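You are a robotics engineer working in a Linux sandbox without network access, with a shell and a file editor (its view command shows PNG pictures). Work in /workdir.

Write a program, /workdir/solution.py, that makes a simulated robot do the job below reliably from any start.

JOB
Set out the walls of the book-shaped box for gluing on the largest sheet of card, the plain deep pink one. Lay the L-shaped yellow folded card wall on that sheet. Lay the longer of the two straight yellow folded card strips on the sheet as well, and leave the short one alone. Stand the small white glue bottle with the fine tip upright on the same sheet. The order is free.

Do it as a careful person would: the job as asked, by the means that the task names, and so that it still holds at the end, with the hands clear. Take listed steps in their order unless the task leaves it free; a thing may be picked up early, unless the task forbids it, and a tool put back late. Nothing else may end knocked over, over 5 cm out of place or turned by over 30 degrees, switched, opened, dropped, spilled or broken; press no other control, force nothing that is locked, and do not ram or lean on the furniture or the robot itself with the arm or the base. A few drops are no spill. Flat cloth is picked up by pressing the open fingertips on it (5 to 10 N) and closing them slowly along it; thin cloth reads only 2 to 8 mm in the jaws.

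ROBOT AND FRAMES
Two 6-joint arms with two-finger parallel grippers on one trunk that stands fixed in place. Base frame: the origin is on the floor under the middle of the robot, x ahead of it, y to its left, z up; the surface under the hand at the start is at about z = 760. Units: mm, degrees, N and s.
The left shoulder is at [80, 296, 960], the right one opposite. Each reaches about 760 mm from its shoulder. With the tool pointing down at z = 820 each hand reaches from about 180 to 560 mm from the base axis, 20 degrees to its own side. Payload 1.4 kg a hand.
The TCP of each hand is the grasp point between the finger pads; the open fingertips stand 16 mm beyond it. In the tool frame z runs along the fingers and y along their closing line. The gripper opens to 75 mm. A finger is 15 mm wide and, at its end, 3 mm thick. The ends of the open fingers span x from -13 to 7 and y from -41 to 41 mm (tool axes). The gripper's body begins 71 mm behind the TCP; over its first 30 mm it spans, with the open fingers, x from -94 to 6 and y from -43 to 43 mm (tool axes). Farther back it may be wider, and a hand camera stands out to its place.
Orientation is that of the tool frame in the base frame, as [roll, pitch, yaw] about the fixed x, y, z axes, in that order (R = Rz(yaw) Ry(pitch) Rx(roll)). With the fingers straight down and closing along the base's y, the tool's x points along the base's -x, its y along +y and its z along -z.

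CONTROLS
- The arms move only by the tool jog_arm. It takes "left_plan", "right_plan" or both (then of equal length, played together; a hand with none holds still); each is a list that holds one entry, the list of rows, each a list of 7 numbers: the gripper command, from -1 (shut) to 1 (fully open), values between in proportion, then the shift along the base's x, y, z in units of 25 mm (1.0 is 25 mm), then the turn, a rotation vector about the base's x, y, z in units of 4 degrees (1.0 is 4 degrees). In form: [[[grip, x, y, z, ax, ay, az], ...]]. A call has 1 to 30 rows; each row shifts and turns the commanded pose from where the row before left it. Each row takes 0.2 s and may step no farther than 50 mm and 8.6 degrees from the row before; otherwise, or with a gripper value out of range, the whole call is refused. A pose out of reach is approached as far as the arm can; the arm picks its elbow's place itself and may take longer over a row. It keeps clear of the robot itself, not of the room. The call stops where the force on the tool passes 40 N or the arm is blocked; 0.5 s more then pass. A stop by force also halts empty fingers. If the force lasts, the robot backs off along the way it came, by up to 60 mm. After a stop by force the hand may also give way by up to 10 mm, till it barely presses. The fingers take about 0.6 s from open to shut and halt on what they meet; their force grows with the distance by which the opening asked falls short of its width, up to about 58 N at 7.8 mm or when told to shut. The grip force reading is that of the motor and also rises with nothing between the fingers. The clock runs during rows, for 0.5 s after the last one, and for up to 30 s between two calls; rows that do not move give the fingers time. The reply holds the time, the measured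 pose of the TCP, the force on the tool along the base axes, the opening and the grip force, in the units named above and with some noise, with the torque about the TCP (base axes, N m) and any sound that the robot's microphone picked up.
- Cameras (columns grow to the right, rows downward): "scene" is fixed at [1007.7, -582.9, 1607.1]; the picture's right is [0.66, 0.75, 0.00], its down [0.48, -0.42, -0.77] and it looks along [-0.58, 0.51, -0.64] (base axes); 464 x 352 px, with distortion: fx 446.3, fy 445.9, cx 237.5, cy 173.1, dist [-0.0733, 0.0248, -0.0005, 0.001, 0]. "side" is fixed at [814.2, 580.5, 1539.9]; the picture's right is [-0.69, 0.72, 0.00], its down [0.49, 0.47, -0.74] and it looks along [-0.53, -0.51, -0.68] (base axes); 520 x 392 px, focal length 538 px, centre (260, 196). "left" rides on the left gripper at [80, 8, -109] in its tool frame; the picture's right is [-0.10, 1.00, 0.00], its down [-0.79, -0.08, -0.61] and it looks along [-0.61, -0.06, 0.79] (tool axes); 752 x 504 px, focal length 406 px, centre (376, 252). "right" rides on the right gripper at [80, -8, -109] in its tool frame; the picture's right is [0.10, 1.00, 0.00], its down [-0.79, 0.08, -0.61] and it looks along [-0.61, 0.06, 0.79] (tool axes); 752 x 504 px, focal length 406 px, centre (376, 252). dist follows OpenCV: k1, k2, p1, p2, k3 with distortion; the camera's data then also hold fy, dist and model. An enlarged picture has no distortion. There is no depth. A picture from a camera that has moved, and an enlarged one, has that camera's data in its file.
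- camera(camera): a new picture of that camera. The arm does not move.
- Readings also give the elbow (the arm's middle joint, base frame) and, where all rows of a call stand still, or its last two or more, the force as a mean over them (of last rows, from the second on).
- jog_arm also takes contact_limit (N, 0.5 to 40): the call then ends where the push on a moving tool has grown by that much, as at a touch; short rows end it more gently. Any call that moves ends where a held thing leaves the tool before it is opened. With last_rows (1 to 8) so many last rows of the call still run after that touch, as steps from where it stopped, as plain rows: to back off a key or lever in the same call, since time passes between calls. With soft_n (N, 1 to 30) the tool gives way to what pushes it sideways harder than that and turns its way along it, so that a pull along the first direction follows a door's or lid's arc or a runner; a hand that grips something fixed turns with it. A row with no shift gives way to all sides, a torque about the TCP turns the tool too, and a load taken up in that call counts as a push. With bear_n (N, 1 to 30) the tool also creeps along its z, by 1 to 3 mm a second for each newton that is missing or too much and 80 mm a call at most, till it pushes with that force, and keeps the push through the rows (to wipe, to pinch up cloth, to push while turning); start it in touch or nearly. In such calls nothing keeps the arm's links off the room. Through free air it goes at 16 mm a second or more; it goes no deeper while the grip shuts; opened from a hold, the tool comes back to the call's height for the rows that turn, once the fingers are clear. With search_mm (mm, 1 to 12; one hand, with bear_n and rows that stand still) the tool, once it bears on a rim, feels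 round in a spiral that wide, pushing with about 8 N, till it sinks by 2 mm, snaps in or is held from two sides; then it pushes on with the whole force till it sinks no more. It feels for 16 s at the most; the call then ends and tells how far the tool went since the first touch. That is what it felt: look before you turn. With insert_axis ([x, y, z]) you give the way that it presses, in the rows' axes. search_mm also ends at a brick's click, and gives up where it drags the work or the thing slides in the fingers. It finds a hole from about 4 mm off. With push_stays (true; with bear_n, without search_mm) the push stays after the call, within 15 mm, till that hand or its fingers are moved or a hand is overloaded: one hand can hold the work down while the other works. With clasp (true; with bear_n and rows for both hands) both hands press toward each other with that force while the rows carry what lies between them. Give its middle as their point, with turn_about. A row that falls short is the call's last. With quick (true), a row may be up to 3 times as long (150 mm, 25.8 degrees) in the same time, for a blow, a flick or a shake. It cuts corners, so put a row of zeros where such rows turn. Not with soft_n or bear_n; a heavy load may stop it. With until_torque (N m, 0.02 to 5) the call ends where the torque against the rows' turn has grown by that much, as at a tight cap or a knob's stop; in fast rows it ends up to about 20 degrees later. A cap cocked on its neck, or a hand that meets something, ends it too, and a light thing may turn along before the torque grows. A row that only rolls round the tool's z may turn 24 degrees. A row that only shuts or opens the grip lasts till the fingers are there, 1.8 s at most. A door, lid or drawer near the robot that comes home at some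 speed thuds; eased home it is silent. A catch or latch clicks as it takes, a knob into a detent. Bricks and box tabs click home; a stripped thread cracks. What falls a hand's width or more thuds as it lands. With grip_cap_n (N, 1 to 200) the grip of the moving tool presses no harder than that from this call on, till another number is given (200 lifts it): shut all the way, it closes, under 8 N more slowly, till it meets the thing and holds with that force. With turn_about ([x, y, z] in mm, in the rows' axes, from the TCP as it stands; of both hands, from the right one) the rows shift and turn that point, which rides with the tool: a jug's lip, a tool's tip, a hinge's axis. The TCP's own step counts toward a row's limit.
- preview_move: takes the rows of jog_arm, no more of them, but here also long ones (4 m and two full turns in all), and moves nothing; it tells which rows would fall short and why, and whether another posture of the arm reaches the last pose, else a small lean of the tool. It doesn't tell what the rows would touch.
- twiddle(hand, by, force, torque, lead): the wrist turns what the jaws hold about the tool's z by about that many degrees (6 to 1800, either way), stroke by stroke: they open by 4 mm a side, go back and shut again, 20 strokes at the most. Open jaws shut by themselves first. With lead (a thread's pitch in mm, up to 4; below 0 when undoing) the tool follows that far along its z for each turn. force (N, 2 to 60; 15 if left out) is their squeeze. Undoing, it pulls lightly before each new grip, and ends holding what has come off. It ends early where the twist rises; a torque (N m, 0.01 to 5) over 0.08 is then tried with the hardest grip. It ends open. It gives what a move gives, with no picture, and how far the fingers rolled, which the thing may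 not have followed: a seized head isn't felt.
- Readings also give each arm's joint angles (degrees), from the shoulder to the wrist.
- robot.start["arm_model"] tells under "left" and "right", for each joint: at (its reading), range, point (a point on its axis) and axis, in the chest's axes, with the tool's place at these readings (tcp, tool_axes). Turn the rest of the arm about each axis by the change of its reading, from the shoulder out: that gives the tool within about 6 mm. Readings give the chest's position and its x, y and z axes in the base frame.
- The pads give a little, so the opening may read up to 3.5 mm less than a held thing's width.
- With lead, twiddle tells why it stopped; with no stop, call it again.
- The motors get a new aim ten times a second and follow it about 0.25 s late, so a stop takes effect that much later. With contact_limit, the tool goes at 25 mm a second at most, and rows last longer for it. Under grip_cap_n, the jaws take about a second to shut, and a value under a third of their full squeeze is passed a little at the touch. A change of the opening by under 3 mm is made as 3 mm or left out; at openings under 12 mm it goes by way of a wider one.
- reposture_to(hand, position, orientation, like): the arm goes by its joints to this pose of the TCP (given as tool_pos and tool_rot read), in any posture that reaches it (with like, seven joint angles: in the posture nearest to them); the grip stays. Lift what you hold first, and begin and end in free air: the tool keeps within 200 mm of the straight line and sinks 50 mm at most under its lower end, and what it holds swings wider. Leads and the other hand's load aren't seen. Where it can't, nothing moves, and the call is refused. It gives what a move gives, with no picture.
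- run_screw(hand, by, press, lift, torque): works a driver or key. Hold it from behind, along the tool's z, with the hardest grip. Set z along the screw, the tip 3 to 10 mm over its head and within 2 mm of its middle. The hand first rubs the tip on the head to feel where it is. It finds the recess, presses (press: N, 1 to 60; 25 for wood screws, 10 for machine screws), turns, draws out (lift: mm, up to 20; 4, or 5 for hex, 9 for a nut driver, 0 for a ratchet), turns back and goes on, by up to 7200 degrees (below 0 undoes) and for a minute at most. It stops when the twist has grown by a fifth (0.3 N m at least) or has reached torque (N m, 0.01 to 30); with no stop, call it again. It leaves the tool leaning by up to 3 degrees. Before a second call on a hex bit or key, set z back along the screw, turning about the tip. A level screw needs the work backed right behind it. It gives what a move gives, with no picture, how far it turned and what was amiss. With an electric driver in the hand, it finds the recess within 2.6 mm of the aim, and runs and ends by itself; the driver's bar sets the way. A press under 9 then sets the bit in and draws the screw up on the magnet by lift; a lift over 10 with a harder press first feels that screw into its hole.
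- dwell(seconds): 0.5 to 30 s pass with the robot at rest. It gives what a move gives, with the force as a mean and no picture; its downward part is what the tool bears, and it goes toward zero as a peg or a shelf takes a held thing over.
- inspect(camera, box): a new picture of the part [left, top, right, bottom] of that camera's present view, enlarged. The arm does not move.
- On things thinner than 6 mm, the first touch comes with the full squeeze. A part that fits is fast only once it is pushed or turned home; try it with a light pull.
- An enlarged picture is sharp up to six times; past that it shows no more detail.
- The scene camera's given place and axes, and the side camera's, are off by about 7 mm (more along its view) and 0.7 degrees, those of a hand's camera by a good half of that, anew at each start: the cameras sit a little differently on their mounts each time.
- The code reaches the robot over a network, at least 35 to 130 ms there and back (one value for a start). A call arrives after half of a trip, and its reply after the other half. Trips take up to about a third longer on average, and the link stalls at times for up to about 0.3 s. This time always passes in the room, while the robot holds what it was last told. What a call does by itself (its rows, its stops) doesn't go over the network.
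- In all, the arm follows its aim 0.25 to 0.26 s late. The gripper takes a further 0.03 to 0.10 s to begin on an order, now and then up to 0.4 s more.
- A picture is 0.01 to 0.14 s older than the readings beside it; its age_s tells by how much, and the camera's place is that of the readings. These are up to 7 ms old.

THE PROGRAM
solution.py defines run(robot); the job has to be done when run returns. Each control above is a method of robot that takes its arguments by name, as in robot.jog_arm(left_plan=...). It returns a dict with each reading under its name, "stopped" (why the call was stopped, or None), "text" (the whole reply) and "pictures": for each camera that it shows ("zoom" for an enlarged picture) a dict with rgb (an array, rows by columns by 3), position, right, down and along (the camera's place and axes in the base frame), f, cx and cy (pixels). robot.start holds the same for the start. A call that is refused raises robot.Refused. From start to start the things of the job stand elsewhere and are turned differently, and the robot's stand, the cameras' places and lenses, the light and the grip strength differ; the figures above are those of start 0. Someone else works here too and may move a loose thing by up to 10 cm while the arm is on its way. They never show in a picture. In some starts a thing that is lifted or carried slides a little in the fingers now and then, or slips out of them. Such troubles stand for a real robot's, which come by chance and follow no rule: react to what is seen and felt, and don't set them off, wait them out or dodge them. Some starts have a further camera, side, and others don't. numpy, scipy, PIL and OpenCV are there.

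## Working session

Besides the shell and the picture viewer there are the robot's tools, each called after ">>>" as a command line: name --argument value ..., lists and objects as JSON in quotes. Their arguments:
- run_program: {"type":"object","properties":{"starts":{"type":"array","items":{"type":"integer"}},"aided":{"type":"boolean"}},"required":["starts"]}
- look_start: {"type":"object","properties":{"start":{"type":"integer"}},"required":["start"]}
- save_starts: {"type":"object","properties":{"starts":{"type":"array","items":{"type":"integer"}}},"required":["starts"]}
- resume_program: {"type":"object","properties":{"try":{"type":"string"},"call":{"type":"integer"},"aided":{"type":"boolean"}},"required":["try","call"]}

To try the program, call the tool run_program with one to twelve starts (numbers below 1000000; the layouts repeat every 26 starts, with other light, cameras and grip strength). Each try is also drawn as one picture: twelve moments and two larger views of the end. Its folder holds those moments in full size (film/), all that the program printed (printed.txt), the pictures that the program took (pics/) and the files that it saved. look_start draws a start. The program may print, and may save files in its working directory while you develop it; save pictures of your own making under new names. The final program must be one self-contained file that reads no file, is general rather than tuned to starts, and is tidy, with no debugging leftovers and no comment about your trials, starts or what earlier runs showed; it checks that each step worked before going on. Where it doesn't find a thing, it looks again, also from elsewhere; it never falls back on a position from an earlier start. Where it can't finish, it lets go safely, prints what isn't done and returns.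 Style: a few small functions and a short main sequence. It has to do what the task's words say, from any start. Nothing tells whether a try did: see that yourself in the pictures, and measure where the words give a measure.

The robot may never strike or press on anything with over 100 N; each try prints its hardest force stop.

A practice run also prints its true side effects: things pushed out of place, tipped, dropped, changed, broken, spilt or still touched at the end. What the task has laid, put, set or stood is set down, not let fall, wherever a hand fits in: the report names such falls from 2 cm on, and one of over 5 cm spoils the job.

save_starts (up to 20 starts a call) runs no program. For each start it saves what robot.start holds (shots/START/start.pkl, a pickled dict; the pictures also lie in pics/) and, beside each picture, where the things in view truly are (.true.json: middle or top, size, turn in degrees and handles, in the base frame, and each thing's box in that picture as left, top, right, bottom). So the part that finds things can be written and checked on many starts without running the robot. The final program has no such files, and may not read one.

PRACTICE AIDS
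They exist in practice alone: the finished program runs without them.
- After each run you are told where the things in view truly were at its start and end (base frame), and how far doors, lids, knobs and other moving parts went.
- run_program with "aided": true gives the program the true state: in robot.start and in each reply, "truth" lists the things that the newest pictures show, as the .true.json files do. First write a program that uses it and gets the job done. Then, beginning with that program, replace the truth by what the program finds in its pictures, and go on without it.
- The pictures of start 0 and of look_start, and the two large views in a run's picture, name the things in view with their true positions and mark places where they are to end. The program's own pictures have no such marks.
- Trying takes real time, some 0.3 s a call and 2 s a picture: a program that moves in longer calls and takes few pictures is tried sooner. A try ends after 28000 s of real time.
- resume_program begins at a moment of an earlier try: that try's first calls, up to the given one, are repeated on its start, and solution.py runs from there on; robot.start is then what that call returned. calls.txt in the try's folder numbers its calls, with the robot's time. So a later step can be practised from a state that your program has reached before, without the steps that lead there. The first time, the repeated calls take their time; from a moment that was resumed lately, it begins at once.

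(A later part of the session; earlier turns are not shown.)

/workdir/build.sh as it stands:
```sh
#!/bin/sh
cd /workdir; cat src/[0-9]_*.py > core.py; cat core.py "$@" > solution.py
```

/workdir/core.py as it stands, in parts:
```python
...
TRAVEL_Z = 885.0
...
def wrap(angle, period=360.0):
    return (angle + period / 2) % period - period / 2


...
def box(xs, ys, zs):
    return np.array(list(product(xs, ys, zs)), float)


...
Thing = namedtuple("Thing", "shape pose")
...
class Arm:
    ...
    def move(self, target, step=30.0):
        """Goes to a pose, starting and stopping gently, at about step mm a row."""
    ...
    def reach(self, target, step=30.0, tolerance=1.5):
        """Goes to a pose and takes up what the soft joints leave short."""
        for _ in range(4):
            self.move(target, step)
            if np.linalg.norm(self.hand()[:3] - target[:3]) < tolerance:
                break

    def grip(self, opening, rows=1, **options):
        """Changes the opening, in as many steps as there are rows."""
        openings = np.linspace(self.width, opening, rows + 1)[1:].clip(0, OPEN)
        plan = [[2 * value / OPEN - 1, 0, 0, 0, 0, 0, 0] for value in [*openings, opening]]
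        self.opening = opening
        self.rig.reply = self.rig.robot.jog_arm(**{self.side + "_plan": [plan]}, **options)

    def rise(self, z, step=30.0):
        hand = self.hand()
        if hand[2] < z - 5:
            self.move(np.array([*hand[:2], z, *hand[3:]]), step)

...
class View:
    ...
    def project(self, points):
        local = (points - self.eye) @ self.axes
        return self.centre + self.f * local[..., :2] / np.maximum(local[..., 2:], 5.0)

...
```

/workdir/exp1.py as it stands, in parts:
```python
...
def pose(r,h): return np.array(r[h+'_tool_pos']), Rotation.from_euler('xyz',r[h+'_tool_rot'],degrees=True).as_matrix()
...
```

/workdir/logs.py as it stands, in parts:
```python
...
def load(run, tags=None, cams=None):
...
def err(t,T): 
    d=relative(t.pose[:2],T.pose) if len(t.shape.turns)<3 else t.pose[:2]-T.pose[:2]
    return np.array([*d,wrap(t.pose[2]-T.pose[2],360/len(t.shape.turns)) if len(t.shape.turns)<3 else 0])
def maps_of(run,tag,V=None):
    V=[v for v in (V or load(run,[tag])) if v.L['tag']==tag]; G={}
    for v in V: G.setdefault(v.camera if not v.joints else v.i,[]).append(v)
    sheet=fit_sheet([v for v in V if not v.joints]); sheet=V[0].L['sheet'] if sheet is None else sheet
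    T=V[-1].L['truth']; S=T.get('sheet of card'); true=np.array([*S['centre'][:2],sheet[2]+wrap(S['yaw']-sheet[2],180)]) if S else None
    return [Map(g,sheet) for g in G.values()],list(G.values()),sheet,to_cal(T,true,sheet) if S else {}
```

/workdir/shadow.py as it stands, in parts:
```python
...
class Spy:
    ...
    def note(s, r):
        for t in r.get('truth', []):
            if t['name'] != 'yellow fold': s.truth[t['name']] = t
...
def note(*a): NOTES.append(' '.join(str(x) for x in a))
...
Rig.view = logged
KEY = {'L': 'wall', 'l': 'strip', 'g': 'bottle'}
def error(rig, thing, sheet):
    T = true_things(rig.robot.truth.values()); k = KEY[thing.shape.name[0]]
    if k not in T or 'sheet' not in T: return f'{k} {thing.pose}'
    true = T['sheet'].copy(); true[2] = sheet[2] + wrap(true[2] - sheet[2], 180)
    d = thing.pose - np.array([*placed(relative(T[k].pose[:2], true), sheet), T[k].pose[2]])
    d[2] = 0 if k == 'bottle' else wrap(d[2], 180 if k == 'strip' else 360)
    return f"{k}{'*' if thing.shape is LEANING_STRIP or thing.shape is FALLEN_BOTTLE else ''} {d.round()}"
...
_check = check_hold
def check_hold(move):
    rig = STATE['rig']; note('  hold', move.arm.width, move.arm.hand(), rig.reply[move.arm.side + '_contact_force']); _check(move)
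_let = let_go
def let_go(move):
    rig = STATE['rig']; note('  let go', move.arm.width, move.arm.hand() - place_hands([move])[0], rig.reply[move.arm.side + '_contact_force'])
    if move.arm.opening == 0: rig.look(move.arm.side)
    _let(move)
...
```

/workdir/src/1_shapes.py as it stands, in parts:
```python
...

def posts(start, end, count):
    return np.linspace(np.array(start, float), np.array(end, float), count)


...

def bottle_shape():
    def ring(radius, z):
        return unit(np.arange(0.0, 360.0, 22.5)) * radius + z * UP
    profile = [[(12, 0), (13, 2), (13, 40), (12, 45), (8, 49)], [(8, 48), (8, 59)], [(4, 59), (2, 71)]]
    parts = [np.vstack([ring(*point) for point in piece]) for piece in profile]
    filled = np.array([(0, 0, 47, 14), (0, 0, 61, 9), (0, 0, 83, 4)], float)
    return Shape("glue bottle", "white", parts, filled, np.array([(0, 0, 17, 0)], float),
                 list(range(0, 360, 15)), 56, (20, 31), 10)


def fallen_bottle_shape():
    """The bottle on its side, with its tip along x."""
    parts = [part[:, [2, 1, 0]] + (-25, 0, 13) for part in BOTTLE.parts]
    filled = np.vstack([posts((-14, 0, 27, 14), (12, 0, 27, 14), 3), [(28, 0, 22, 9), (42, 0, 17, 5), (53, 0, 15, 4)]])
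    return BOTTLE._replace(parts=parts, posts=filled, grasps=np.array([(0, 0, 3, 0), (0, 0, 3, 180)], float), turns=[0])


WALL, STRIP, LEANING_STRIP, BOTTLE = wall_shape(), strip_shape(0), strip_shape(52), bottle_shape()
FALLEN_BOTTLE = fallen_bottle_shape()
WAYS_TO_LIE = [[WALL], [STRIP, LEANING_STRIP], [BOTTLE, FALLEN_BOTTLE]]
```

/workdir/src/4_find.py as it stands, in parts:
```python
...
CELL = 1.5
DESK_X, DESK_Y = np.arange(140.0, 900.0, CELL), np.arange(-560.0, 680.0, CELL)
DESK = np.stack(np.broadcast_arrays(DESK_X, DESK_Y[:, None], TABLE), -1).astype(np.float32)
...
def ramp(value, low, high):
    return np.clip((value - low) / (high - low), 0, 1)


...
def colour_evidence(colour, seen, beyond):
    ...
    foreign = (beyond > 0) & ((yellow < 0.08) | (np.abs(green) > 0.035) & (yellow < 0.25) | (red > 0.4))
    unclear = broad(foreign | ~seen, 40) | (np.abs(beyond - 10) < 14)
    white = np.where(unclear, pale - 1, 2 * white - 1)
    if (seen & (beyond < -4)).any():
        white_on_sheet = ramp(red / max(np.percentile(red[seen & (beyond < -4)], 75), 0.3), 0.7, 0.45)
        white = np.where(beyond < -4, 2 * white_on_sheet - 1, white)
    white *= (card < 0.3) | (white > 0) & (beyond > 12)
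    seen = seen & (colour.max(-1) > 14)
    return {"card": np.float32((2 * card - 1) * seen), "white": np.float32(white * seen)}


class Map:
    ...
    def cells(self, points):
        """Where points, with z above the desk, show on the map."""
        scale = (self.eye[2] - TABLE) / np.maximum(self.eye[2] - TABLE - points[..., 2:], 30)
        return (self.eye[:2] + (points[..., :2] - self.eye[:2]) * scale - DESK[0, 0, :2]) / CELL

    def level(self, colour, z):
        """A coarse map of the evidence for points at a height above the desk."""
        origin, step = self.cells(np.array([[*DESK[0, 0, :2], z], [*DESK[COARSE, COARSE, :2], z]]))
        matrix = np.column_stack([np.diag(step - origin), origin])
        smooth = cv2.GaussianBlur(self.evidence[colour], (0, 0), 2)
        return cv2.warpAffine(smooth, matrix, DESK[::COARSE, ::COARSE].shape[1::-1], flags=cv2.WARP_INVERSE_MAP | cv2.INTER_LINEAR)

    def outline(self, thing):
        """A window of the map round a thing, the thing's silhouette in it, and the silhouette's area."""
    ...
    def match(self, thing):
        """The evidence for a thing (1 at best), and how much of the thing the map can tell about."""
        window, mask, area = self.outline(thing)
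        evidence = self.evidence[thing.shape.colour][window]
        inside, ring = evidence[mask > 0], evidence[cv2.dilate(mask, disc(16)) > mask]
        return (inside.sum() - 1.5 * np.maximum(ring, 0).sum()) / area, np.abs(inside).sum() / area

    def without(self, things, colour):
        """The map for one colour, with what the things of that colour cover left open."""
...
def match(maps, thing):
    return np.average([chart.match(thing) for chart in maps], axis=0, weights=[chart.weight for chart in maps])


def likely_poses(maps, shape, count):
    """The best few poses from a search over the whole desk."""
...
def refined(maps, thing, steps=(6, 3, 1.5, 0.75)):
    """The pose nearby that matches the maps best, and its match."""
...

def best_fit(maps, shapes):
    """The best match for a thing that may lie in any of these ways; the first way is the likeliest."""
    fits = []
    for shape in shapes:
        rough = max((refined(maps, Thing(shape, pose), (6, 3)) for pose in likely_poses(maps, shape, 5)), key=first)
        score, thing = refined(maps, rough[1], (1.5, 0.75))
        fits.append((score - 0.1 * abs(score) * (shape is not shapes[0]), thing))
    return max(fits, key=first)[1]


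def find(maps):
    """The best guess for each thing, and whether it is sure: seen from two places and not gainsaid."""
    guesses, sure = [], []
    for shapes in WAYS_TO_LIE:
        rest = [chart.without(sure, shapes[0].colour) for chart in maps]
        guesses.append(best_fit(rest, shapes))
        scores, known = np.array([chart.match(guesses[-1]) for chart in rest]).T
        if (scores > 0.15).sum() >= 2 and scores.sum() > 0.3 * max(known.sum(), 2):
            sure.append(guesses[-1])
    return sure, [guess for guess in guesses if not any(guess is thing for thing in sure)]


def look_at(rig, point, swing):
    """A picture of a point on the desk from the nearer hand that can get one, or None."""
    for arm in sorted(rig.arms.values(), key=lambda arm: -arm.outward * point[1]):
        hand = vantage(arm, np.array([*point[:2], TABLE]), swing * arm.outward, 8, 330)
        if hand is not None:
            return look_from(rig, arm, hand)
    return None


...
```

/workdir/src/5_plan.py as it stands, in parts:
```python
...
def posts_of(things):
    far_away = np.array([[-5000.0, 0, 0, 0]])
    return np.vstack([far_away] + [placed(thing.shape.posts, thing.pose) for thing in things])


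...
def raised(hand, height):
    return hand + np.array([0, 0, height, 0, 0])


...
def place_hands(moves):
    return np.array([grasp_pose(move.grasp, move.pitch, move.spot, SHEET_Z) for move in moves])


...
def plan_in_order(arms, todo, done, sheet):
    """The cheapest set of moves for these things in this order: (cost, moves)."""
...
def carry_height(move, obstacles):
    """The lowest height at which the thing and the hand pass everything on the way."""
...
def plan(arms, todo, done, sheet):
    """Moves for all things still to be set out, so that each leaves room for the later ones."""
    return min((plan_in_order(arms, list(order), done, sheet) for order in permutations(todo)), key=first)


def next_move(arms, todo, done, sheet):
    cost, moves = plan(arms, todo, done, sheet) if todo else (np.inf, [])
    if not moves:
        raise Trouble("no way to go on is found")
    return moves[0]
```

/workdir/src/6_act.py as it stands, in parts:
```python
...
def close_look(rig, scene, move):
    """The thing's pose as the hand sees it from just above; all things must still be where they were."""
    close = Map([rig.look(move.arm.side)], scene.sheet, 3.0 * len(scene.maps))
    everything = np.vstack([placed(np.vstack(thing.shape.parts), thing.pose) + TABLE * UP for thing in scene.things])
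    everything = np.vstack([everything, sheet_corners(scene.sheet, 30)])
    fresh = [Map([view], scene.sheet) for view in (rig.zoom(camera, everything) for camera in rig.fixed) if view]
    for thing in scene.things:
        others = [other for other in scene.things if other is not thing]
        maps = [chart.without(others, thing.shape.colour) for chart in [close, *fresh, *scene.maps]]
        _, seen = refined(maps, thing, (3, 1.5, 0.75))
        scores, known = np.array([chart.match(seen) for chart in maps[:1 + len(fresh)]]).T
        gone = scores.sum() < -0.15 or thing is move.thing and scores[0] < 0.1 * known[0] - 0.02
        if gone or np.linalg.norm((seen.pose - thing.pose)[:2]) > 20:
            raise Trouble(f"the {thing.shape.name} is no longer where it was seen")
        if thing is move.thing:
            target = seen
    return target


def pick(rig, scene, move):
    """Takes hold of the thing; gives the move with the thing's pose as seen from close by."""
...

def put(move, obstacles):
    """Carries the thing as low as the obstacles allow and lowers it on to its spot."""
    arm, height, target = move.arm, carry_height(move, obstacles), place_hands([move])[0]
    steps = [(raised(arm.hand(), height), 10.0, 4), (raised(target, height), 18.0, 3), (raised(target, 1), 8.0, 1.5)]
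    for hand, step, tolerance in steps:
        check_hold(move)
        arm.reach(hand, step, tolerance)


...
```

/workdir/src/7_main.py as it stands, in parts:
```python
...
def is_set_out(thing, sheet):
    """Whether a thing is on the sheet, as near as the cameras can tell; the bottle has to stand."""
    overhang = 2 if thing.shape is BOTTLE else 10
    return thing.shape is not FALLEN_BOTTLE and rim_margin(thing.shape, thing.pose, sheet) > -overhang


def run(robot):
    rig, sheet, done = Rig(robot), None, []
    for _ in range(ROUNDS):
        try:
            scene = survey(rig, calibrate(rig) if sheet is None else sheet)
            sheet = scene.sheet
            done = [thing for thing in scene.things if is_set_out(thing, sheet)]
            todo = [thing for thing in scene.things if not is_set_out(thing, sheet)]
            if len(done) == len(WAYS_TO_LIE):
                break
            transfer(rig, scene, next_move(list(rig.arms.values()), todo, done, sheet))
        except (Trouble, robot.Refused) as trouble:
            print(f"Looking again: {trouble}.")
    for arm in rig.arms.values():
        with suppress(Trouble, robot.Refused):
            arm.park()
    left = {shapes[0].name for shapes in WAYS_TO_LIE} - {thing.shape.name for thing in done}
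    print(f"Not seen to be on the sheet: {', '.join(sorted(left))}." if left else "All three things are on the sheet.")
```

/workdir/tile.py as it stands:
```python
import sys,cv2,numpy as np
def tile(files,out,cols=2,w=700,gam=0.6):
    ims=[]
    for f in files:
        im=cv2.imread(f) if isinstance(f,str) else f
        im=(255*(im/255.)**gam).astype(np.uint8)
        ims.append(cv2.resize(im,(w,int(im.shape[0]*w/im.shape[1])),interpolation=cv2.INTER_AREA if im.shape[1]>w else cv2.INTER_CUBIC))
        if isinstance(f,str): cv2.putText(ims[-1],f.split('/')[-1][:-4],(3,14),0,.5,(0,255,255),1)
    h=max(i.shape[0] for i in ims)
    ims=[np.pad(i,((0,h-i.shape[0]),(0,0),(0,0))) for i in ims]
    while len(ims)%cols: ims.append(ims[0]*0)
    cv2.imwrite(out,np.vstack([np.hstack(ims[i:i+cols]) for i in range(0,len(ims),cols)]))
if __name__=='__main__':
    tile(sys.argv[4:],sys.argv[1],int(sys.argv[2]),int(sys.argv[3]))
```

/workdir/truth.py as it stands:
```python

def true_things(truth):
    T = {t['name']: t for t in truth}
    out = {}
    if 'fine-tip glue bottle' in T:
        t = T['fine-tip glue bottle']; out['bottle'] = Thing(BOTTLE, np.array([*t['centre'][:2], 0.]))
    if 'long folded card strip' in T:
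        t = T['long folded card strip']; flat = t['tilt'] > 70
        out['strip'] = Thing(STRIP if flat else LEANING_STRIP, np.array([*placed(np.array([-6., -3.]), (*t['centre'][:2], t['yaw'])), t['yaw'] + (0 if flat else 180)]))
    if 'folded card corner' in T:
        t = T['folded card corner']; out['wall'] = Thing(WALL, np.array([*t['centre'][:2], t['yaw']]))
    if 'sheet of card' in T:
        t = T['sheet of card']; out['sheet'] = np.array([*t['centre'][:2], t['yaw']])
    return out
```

View /workdir/v/a.png

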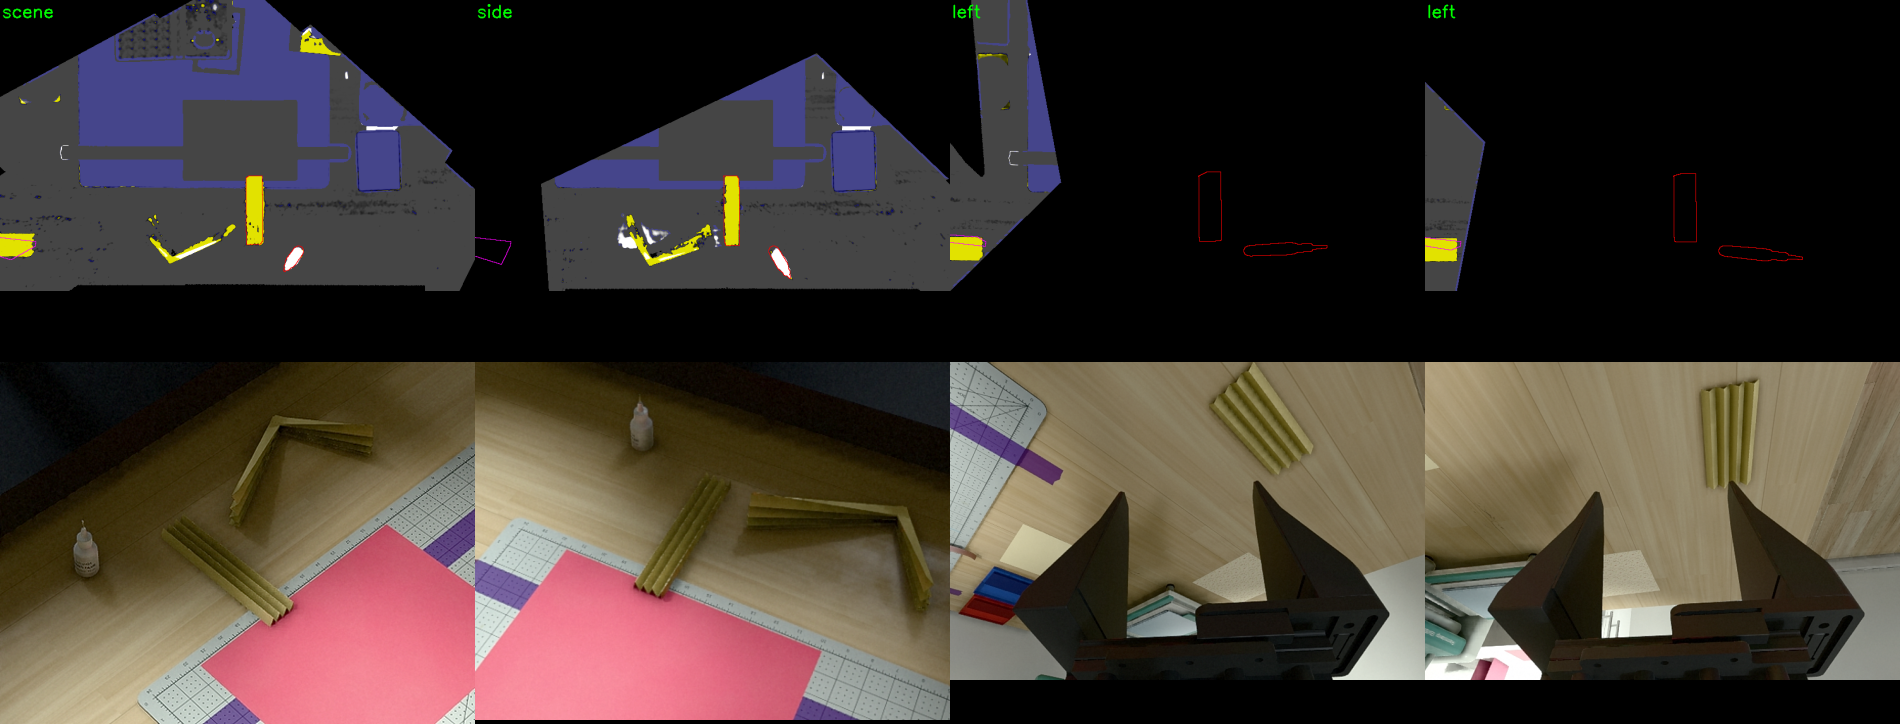

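```bash
cd /workdir && python3 - <<'E'
s=open('src/1_shapes.py').read()
s=s.replace('''def bottle_shape():''','''def short_strip_shape():
    filled = np.vstack([posts((-48, y, 12, 11), (48, y, 12, 11), 6) for y in (-19, 0, 19)])
    return STRIP._replace(name="short strip", parts=[box((-56, 56), (-28, 28), (0, 9))], posts=filled)


def bottle_shape():''').replace("FALLEN_BOTTLE = fallen_bottle_shape()","SHORT_STRIP, FALLEN_BOTTLE = short_strip_shape(), fallen_bottle_shape()")
open('src/1_shapes.py','w').write(s)
s=open('src/4_find.py').read()
s=s.replace('''    return {"card": np.float32((2 * card - 1) * seen), "white": np.float32(white * seen)}''','''    card = np.maximum(2 * card - 1, ramp(yellow, 0.7, 1.2) - 1)
    return {"card": np.float32(card * seen), "white": np.float32(white * seen)}''')
s=s.replace('''        return (inside.sum() - 1.5 * np.maximum(ring, 0).sum()) / area, np.abs(inside).sum() / area''','''        score = np.maximum(inside, inside / 2).sum() - 1.2 * np.maximum(ring, 0).sum()
        return score / area, np.abs(inside).sum() / area''')
s=s.replace("smooth = cv2.GaussianBlur(self.evidence[colour], (0, 0), 2)","smooth = cv2.GaussianBlur(np.maximum(self.evidence[colour], self.evidence[colour] / 2), (0, 0), 2)")
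a=s.index('def find('); b=s.index('def look_at')
s=s[:a]+'''def find(maps):
    """The things that are sure (seen from two places and not gainsaid), and guesses for the rest.

    The short strip is sought first, only so that it is neither mistaken for another thing nor touched.
    """
    short = best_fit(maps, [SHORT_STRIP])
    score, known = np.sum([chart.match(short) for chart in maps], axis=0)
    sure, doubtful = [short] if score > 0.72 * max(known, 0.4) else [], []
    for shapes in WAYS_TO_LIE:
        rest = [chart.without(sure, shapes[0].colour) for chart in maps]
        guess = best_fit(rest, shapes)
        scores, known = np.array([chart.match(guess) for chart in rest]).T
        (sure if (scores > 0.2).sum() >= 2 and scores.sum() > 0.4 * max(known.sum(), 1.8) else doubtful).append(guess)
    return sure, doubtful


'''+s[b:]
s=s.replace("np.arange(-560.0, 680.0, CELL)","np.arange(-560.0, 760.0, CELL)")
open('src/4_find.py','w').write(s)
s=open('src/5_plan.py').read()
s=s.replace("    return min((plan_in_order(arms, list(order), done, sheet) for order in permutations(todo)), key=first)\n",'''    best = np.inf, []
    for order in permutations(todo):
        best = min(best, plan_in_order(arms, list(order), done, sheet), key=first)
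        if best[0] < 0.7 * len(todo):
            break
    return best
''')
open('src/5_plan.py','w').write(s)
s=open('src/7_main.py').read()
s=s.replace('''            done = [thing for thing in scene.things if is_set_out(thing, sheet)]
            todo = [thing for thing in scene.things if not is_set_out(thing, sheet)]
''','''            wanted = [thing for thing in scene.things if thing.shape is not SHORT_STRIP]
            done = [thing for thing in wanted if is_set_out(thing, sheet)]
            todo = [thing for thing in wanted if not is_set_out(thing, sheet)]
''').replace("next_move(list(rig.arms.values()), todo, done, sheet)","next_move(list(rig.arms.values()), todo[::-1], apart(scene.things, todo), sheet)")
open('src/7_main.py','w').write(s)
s=open('src/1_shapes.py').read()
s=s.replace('''def posts(start''','''def apart(things, left_out):
    return [thing for thing in things if not any(thing is other for other in left_out)]


def posts(start''')
open('src/1_shapes.py','w').write(s)
s=open('src/6_act.py').read()
s=s.replace("        others = [other for other in scene.things if other is not thing]\n        maps = [chart.without(others,","        maps = [chart.without(apart(scene.things, [thing]),")
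a=s.index('def put('); 
s=s[:a]+'''def lower(arm, z):
    """Sinks straight down, without the sideways corrections that would drag the sheet."""
    for _ in range(3):
        hand = arm.hand()
        if hand[2] > z + 2:
            arm.move(np.array([*hand[:2], z + 0.5, *hand[3:]]), 6.0)


def put(move, obstacles):
    """Carries the thing as low as the obstacles allow and lowers it on to its spot."""
    arm, height, target = move.arm, carry_height(move, obstacles), place_hands([move])[0]
    steps = [(raised(arm.hand(), height), 10.0, 4), (raised(target, height), 18.0, 4), (raised(target, 9), 8.0, 2)]
    for hand, step, tolerance in steps:
        check_hold(move)
        arm.reach(hand, step, tolerance)
    lower(arm, target[2])


def let_go(move):
    """Lowers what may still be held to the desk, opens slowly and draws the hand up."""
    arm, shape = move.arm, move.thing.shape
    if arm.opening == 0:
        with suppress(Trouble):
            check_hold(move)
            lower(arm, place_hands([move])[0][2] + 3)
        arm.grip(shape.opening, 8)
    with suppress(Trouble):
        arm.move(raised(arm.hand(), 25), 10.0)
    arm.rise(TRAVEL_Z, 20.0)


def transfer(rig, scene, move):
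    obstacles = posts_of(apart(scene.things, [move.thing]))
    try:
        put(pick(rig, scene, move), obstacles)
    finally:
        let_go(move)


'''
open('src/6_act.py','w').write(s)
s=open('shadow.py').read()
s=s.replace("'g': 'bottle'}","'g': 'bottle', 's': 'short'}").replace("return f'{k} {thing.pose}'","return f'{k} {thing.pose.round()}'")
s=s.replace("    rig = STATE['rig']; note('  hold', move.arm.width, move.arm.hand(), rig.reply[move.arm.side + '_contact_force']); _check(move)","    STATE.setdefault('w', []).append(move.arm.width); _check(move)")
s=s.replace("note('  let go', move.arm.width, move.arm.hand() - place_hands([move])[0],","note('  let go', STATE.pop('w', []), move.arm.width, (move.arm.hand() - place_hands([move])[0])[:3],")
open('shadow.py','w').write(s)
E
./build.sh truth.py shadow.py; cat > tsurv.py <<'E'
exec(open('logs.py').read())
import os
KEY = {'L': 'wall', 'l': 'strip', 'g': 'bottle','s':'short'}
for run in sys.argv[2:]:
    V=load(run,['survey'])
    for tag in dict.fromkeys(v.L['tag'] for v in V):
        if sys.argv[1]!='all' and tag not in sys.argv[1]: continue
        maps,G,sheet,T=maps_of(run,tag,V); nf=sum(not g[0].joints for g in G)
        sure,doubt=find(maps[:nf]); line=''
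        for t in sure+doubt:
            k=KEY[t.shape.name[0]]; s=any(t is x for x in sure); rest=[m.without(apart(sure,[t]),t.shape.colour) for m in maps[:nf]]
            sc=' '.join('%.2f'%m.match(t)[0] for m in rest)
            if k=='short': line+=f'| short {sc} y{t.pose[1]:.0f} '; continue
            e=err(t,T[k]); e[2]=wrap(e[2],180) if k=='strip' else e[2]
            line+=f"| {k[0]}{'' if s else '?'}{'*' if t.shape is LEANING_STRIP or t.shape is FALLEN_BOTTLE else ''} {sc} {e.round() if abs(e).max()>5 else ''}"
        print(run[4:],tag[-1],line)
E
python3 tsurv.py all 008_start2 008_start0 008_start19 008_start20
```

```text
start2 0 | w 0.39 0.47 | s 0.89 0.87 | b 0.81 0.75 
start2 1 | short 0.90 0.00 y653 | w 0.51 0.61 | s 0.75 0.72 | b 0.81 0.74 
start2 2 | short 0.90 0.00 y653 | w 0.79 0.73 | s 0.77 0.75 | b 0.83 0.75 
start2 3 | short 0.90 0.00 y653 | w 0.79 0.73 | s 0.78 0.75 | b 0.75 0.43 
start0 0 | short 0.63 0.69 y15 | w 0.69 0.56 | b 0.53 0.47 | s? 0.60 -0.00 [-103.  651.  -89.]
start0 1 | short 0.65 0.65 y12 | w 0.63 0.58 | b 0.70 0.24 | s? 0.60 0.00 [-102.  667.   89.]
start0 2 | w 0.71 0.60 | s 0.79 0.73 | b 0.71 0.23 
start0 3 | w 0.70 0.72 | s 0.78 0.75 | b 0.66 0.26 
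start19 0 | w 0.84 0.90 | s* 0.78 0.92 | b 0.41 0.41 
start19 1 | short 0.11 0.85 y495 | w 0.85 0.90 | s 0.82 0.95 | b 0.30 0.79 
start19 2 | short 0.11 0.85 y495 | w 0.86 0.90 | s 0.72 0.82 | b 0.30 0.79 
start19 3 | short 0.09 0.85 y495 | w 0.78 0.78 | s 0.66 0.81 | b 0.35 0.82 
start20 0 | short 0.53 0.87 y592 | w 0.71 0.61 | s 0.81 0.85 | b 0.79 0.64 
start20 1 | short 0.51 0.88 y592 | w 0.70 0.58 | s 0.68 0.78 | b 0.80 0.62 
start20 2 | short 0.53 0.88 y592 | w 0.71 0.57 | s 0.69 0.77 | b? -0.05 0.76 
start20 3 | short 0.52 0.88 y592 | w 0.81 0.83 | s 0.69 0.78 | b? -0.04 0.76 
```

```bash
cd /workdir && python3 - <<'E'
s=open('src/4_find.py').read()
a=s.index('def best_fit('); b=s.index('def look_at')
s=s[:a]+'''def best_fit(maps, shapes, known):
    """The best match, beside the known things, for a thing that has one of these shapes."""
    maps, fits = [chart.without(known, shapes[0].colour) for chart in maps], []
    for shape in shapes:
        rough = max((refined(maps, Thing(shape, pose), (6, 3)) for pose in likely_poses(maps, shape, 5)), key=first)
        score, thing = refined(maps, rough[1], (1.5, 0.75))
        fits.append((score - 0.1 * abs(score) * (shape is not shapes[0]), thing))
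    return max(fits, key=first)[1]


def is_sure(maps, thing, known, places=2):
    """Whether a thing is seen from several places, and not gainsaid from others."""
    scores, told = np.array([chart.without(known, thing.shape.colour).match(thing) for chart in maps]).T
    return (scores > 0.2).sum() >= places and scores.sum() > 0.36 * max(told.sum(), 0.9 * places)


def find(maps):
    """The things that are sure, and guesses for the rest.

    The short strip is sought too, so that it is neither taken for the long one nor touched.
    """
    sure, doubtful = [], []
    for shapes in WAYS_TO_LIE:
        guess = best_fit(maps, shapes + [SHORT_STRIP] * (STRIP is shapes[0]), sure)
        if guess.shape is SHORT_STRIP:
            sure += [guess] * int(is_sure(maps, guess, sure, 1))
            guess = best_fit(maps, shapes, sure)
        (sure if is_sure(maps, guess, sure) else doubtful).append(guess)
    if not doubtful and len(sure) == len(WAYS_TO_LIE):
        guess = best_fit(maps, [SHORT_STRIP], sure)
        sure += [guess] * int(is_sure(maps, guess, sure, 1))
    return sure, doubtful


'''+s[b:]
open('src/4_find.py','w').write(s)
E
./build.sh truth.py shadow.py; python3 tsurv.py survey0,survey1 008_start2 008_start0
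cat > crop.py <<'E'
exec(open('logs.py').read())
ims=[]; key=sys.argv[1]; R=int(sys.argv[2])
for a in sys.argv[3:]:
    run,tag=a.split(':'); maps,G,sheet,T=maps_of(run,tag)
    for m,g in zip(maps,G):
        t=T[key]; c=m.cells(np.array([*t.pose[:2],30.])); 
        col=np.zeros(DESK.shape,np.uint8)
        for v in g:
            px=v.project(DESK).astype(np.float32); ins=cv2.remap(v.open,px,None,0)>0; col[ins]=cv2.remap(v.rgb,px,None,1)[ins]
        e=m.evidence[t.shape.colour]; ev=np.dstack([(128+127*e)]*3).astype(np.uint8); w,mask,_=m.outline(t); ev[w][cv2.morphologyEx(mask,cv2.MORPH_GRADIENT,np.ones((2,2)))>0]=(0,0,255)
        for im in (col[...,::-1].copy(),ev):
            im=cv2.resize(cv2.getRectSubPix(im,(R,R),tuple(c)),(200,200),interpolation=cv2.INTER_CUBIC); cv2.putText(im,f'{run[9:]} {tag[-1]} {g[0].camera} %.2f'%m.match(t)[0],(2,12),0,.45,(0,255,0)); ims.append(im)
tile(ims,'v/a.png',10,190,.8)
E
python3 crop.py bottle 110 008_start20:survey2 008_start0:survey0 008_start0:survey1 008_start19:survey0 008_start19:survey1 008_start2:survey3
```

```text
start2 0 | w 0.39 0.47 | s 0.89 0.87 | b 0.81 0.75 | short 0.91 0.00 y653 
start2 1 | w 0.51 0.61 | s 0.75 0.72 | b 0.81 0.74 | short 0.90 0.00 y653 
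start0 0 | w 0.69 0.56 | s 0.84 0.77 | b 0.53 0.47 | short 0.85 0.00 y661 
start0 1 | w 0.63 0.58 | s 0.86 0.76 | b 0.70 0.24 | short 0.83 0.00 y660 
```

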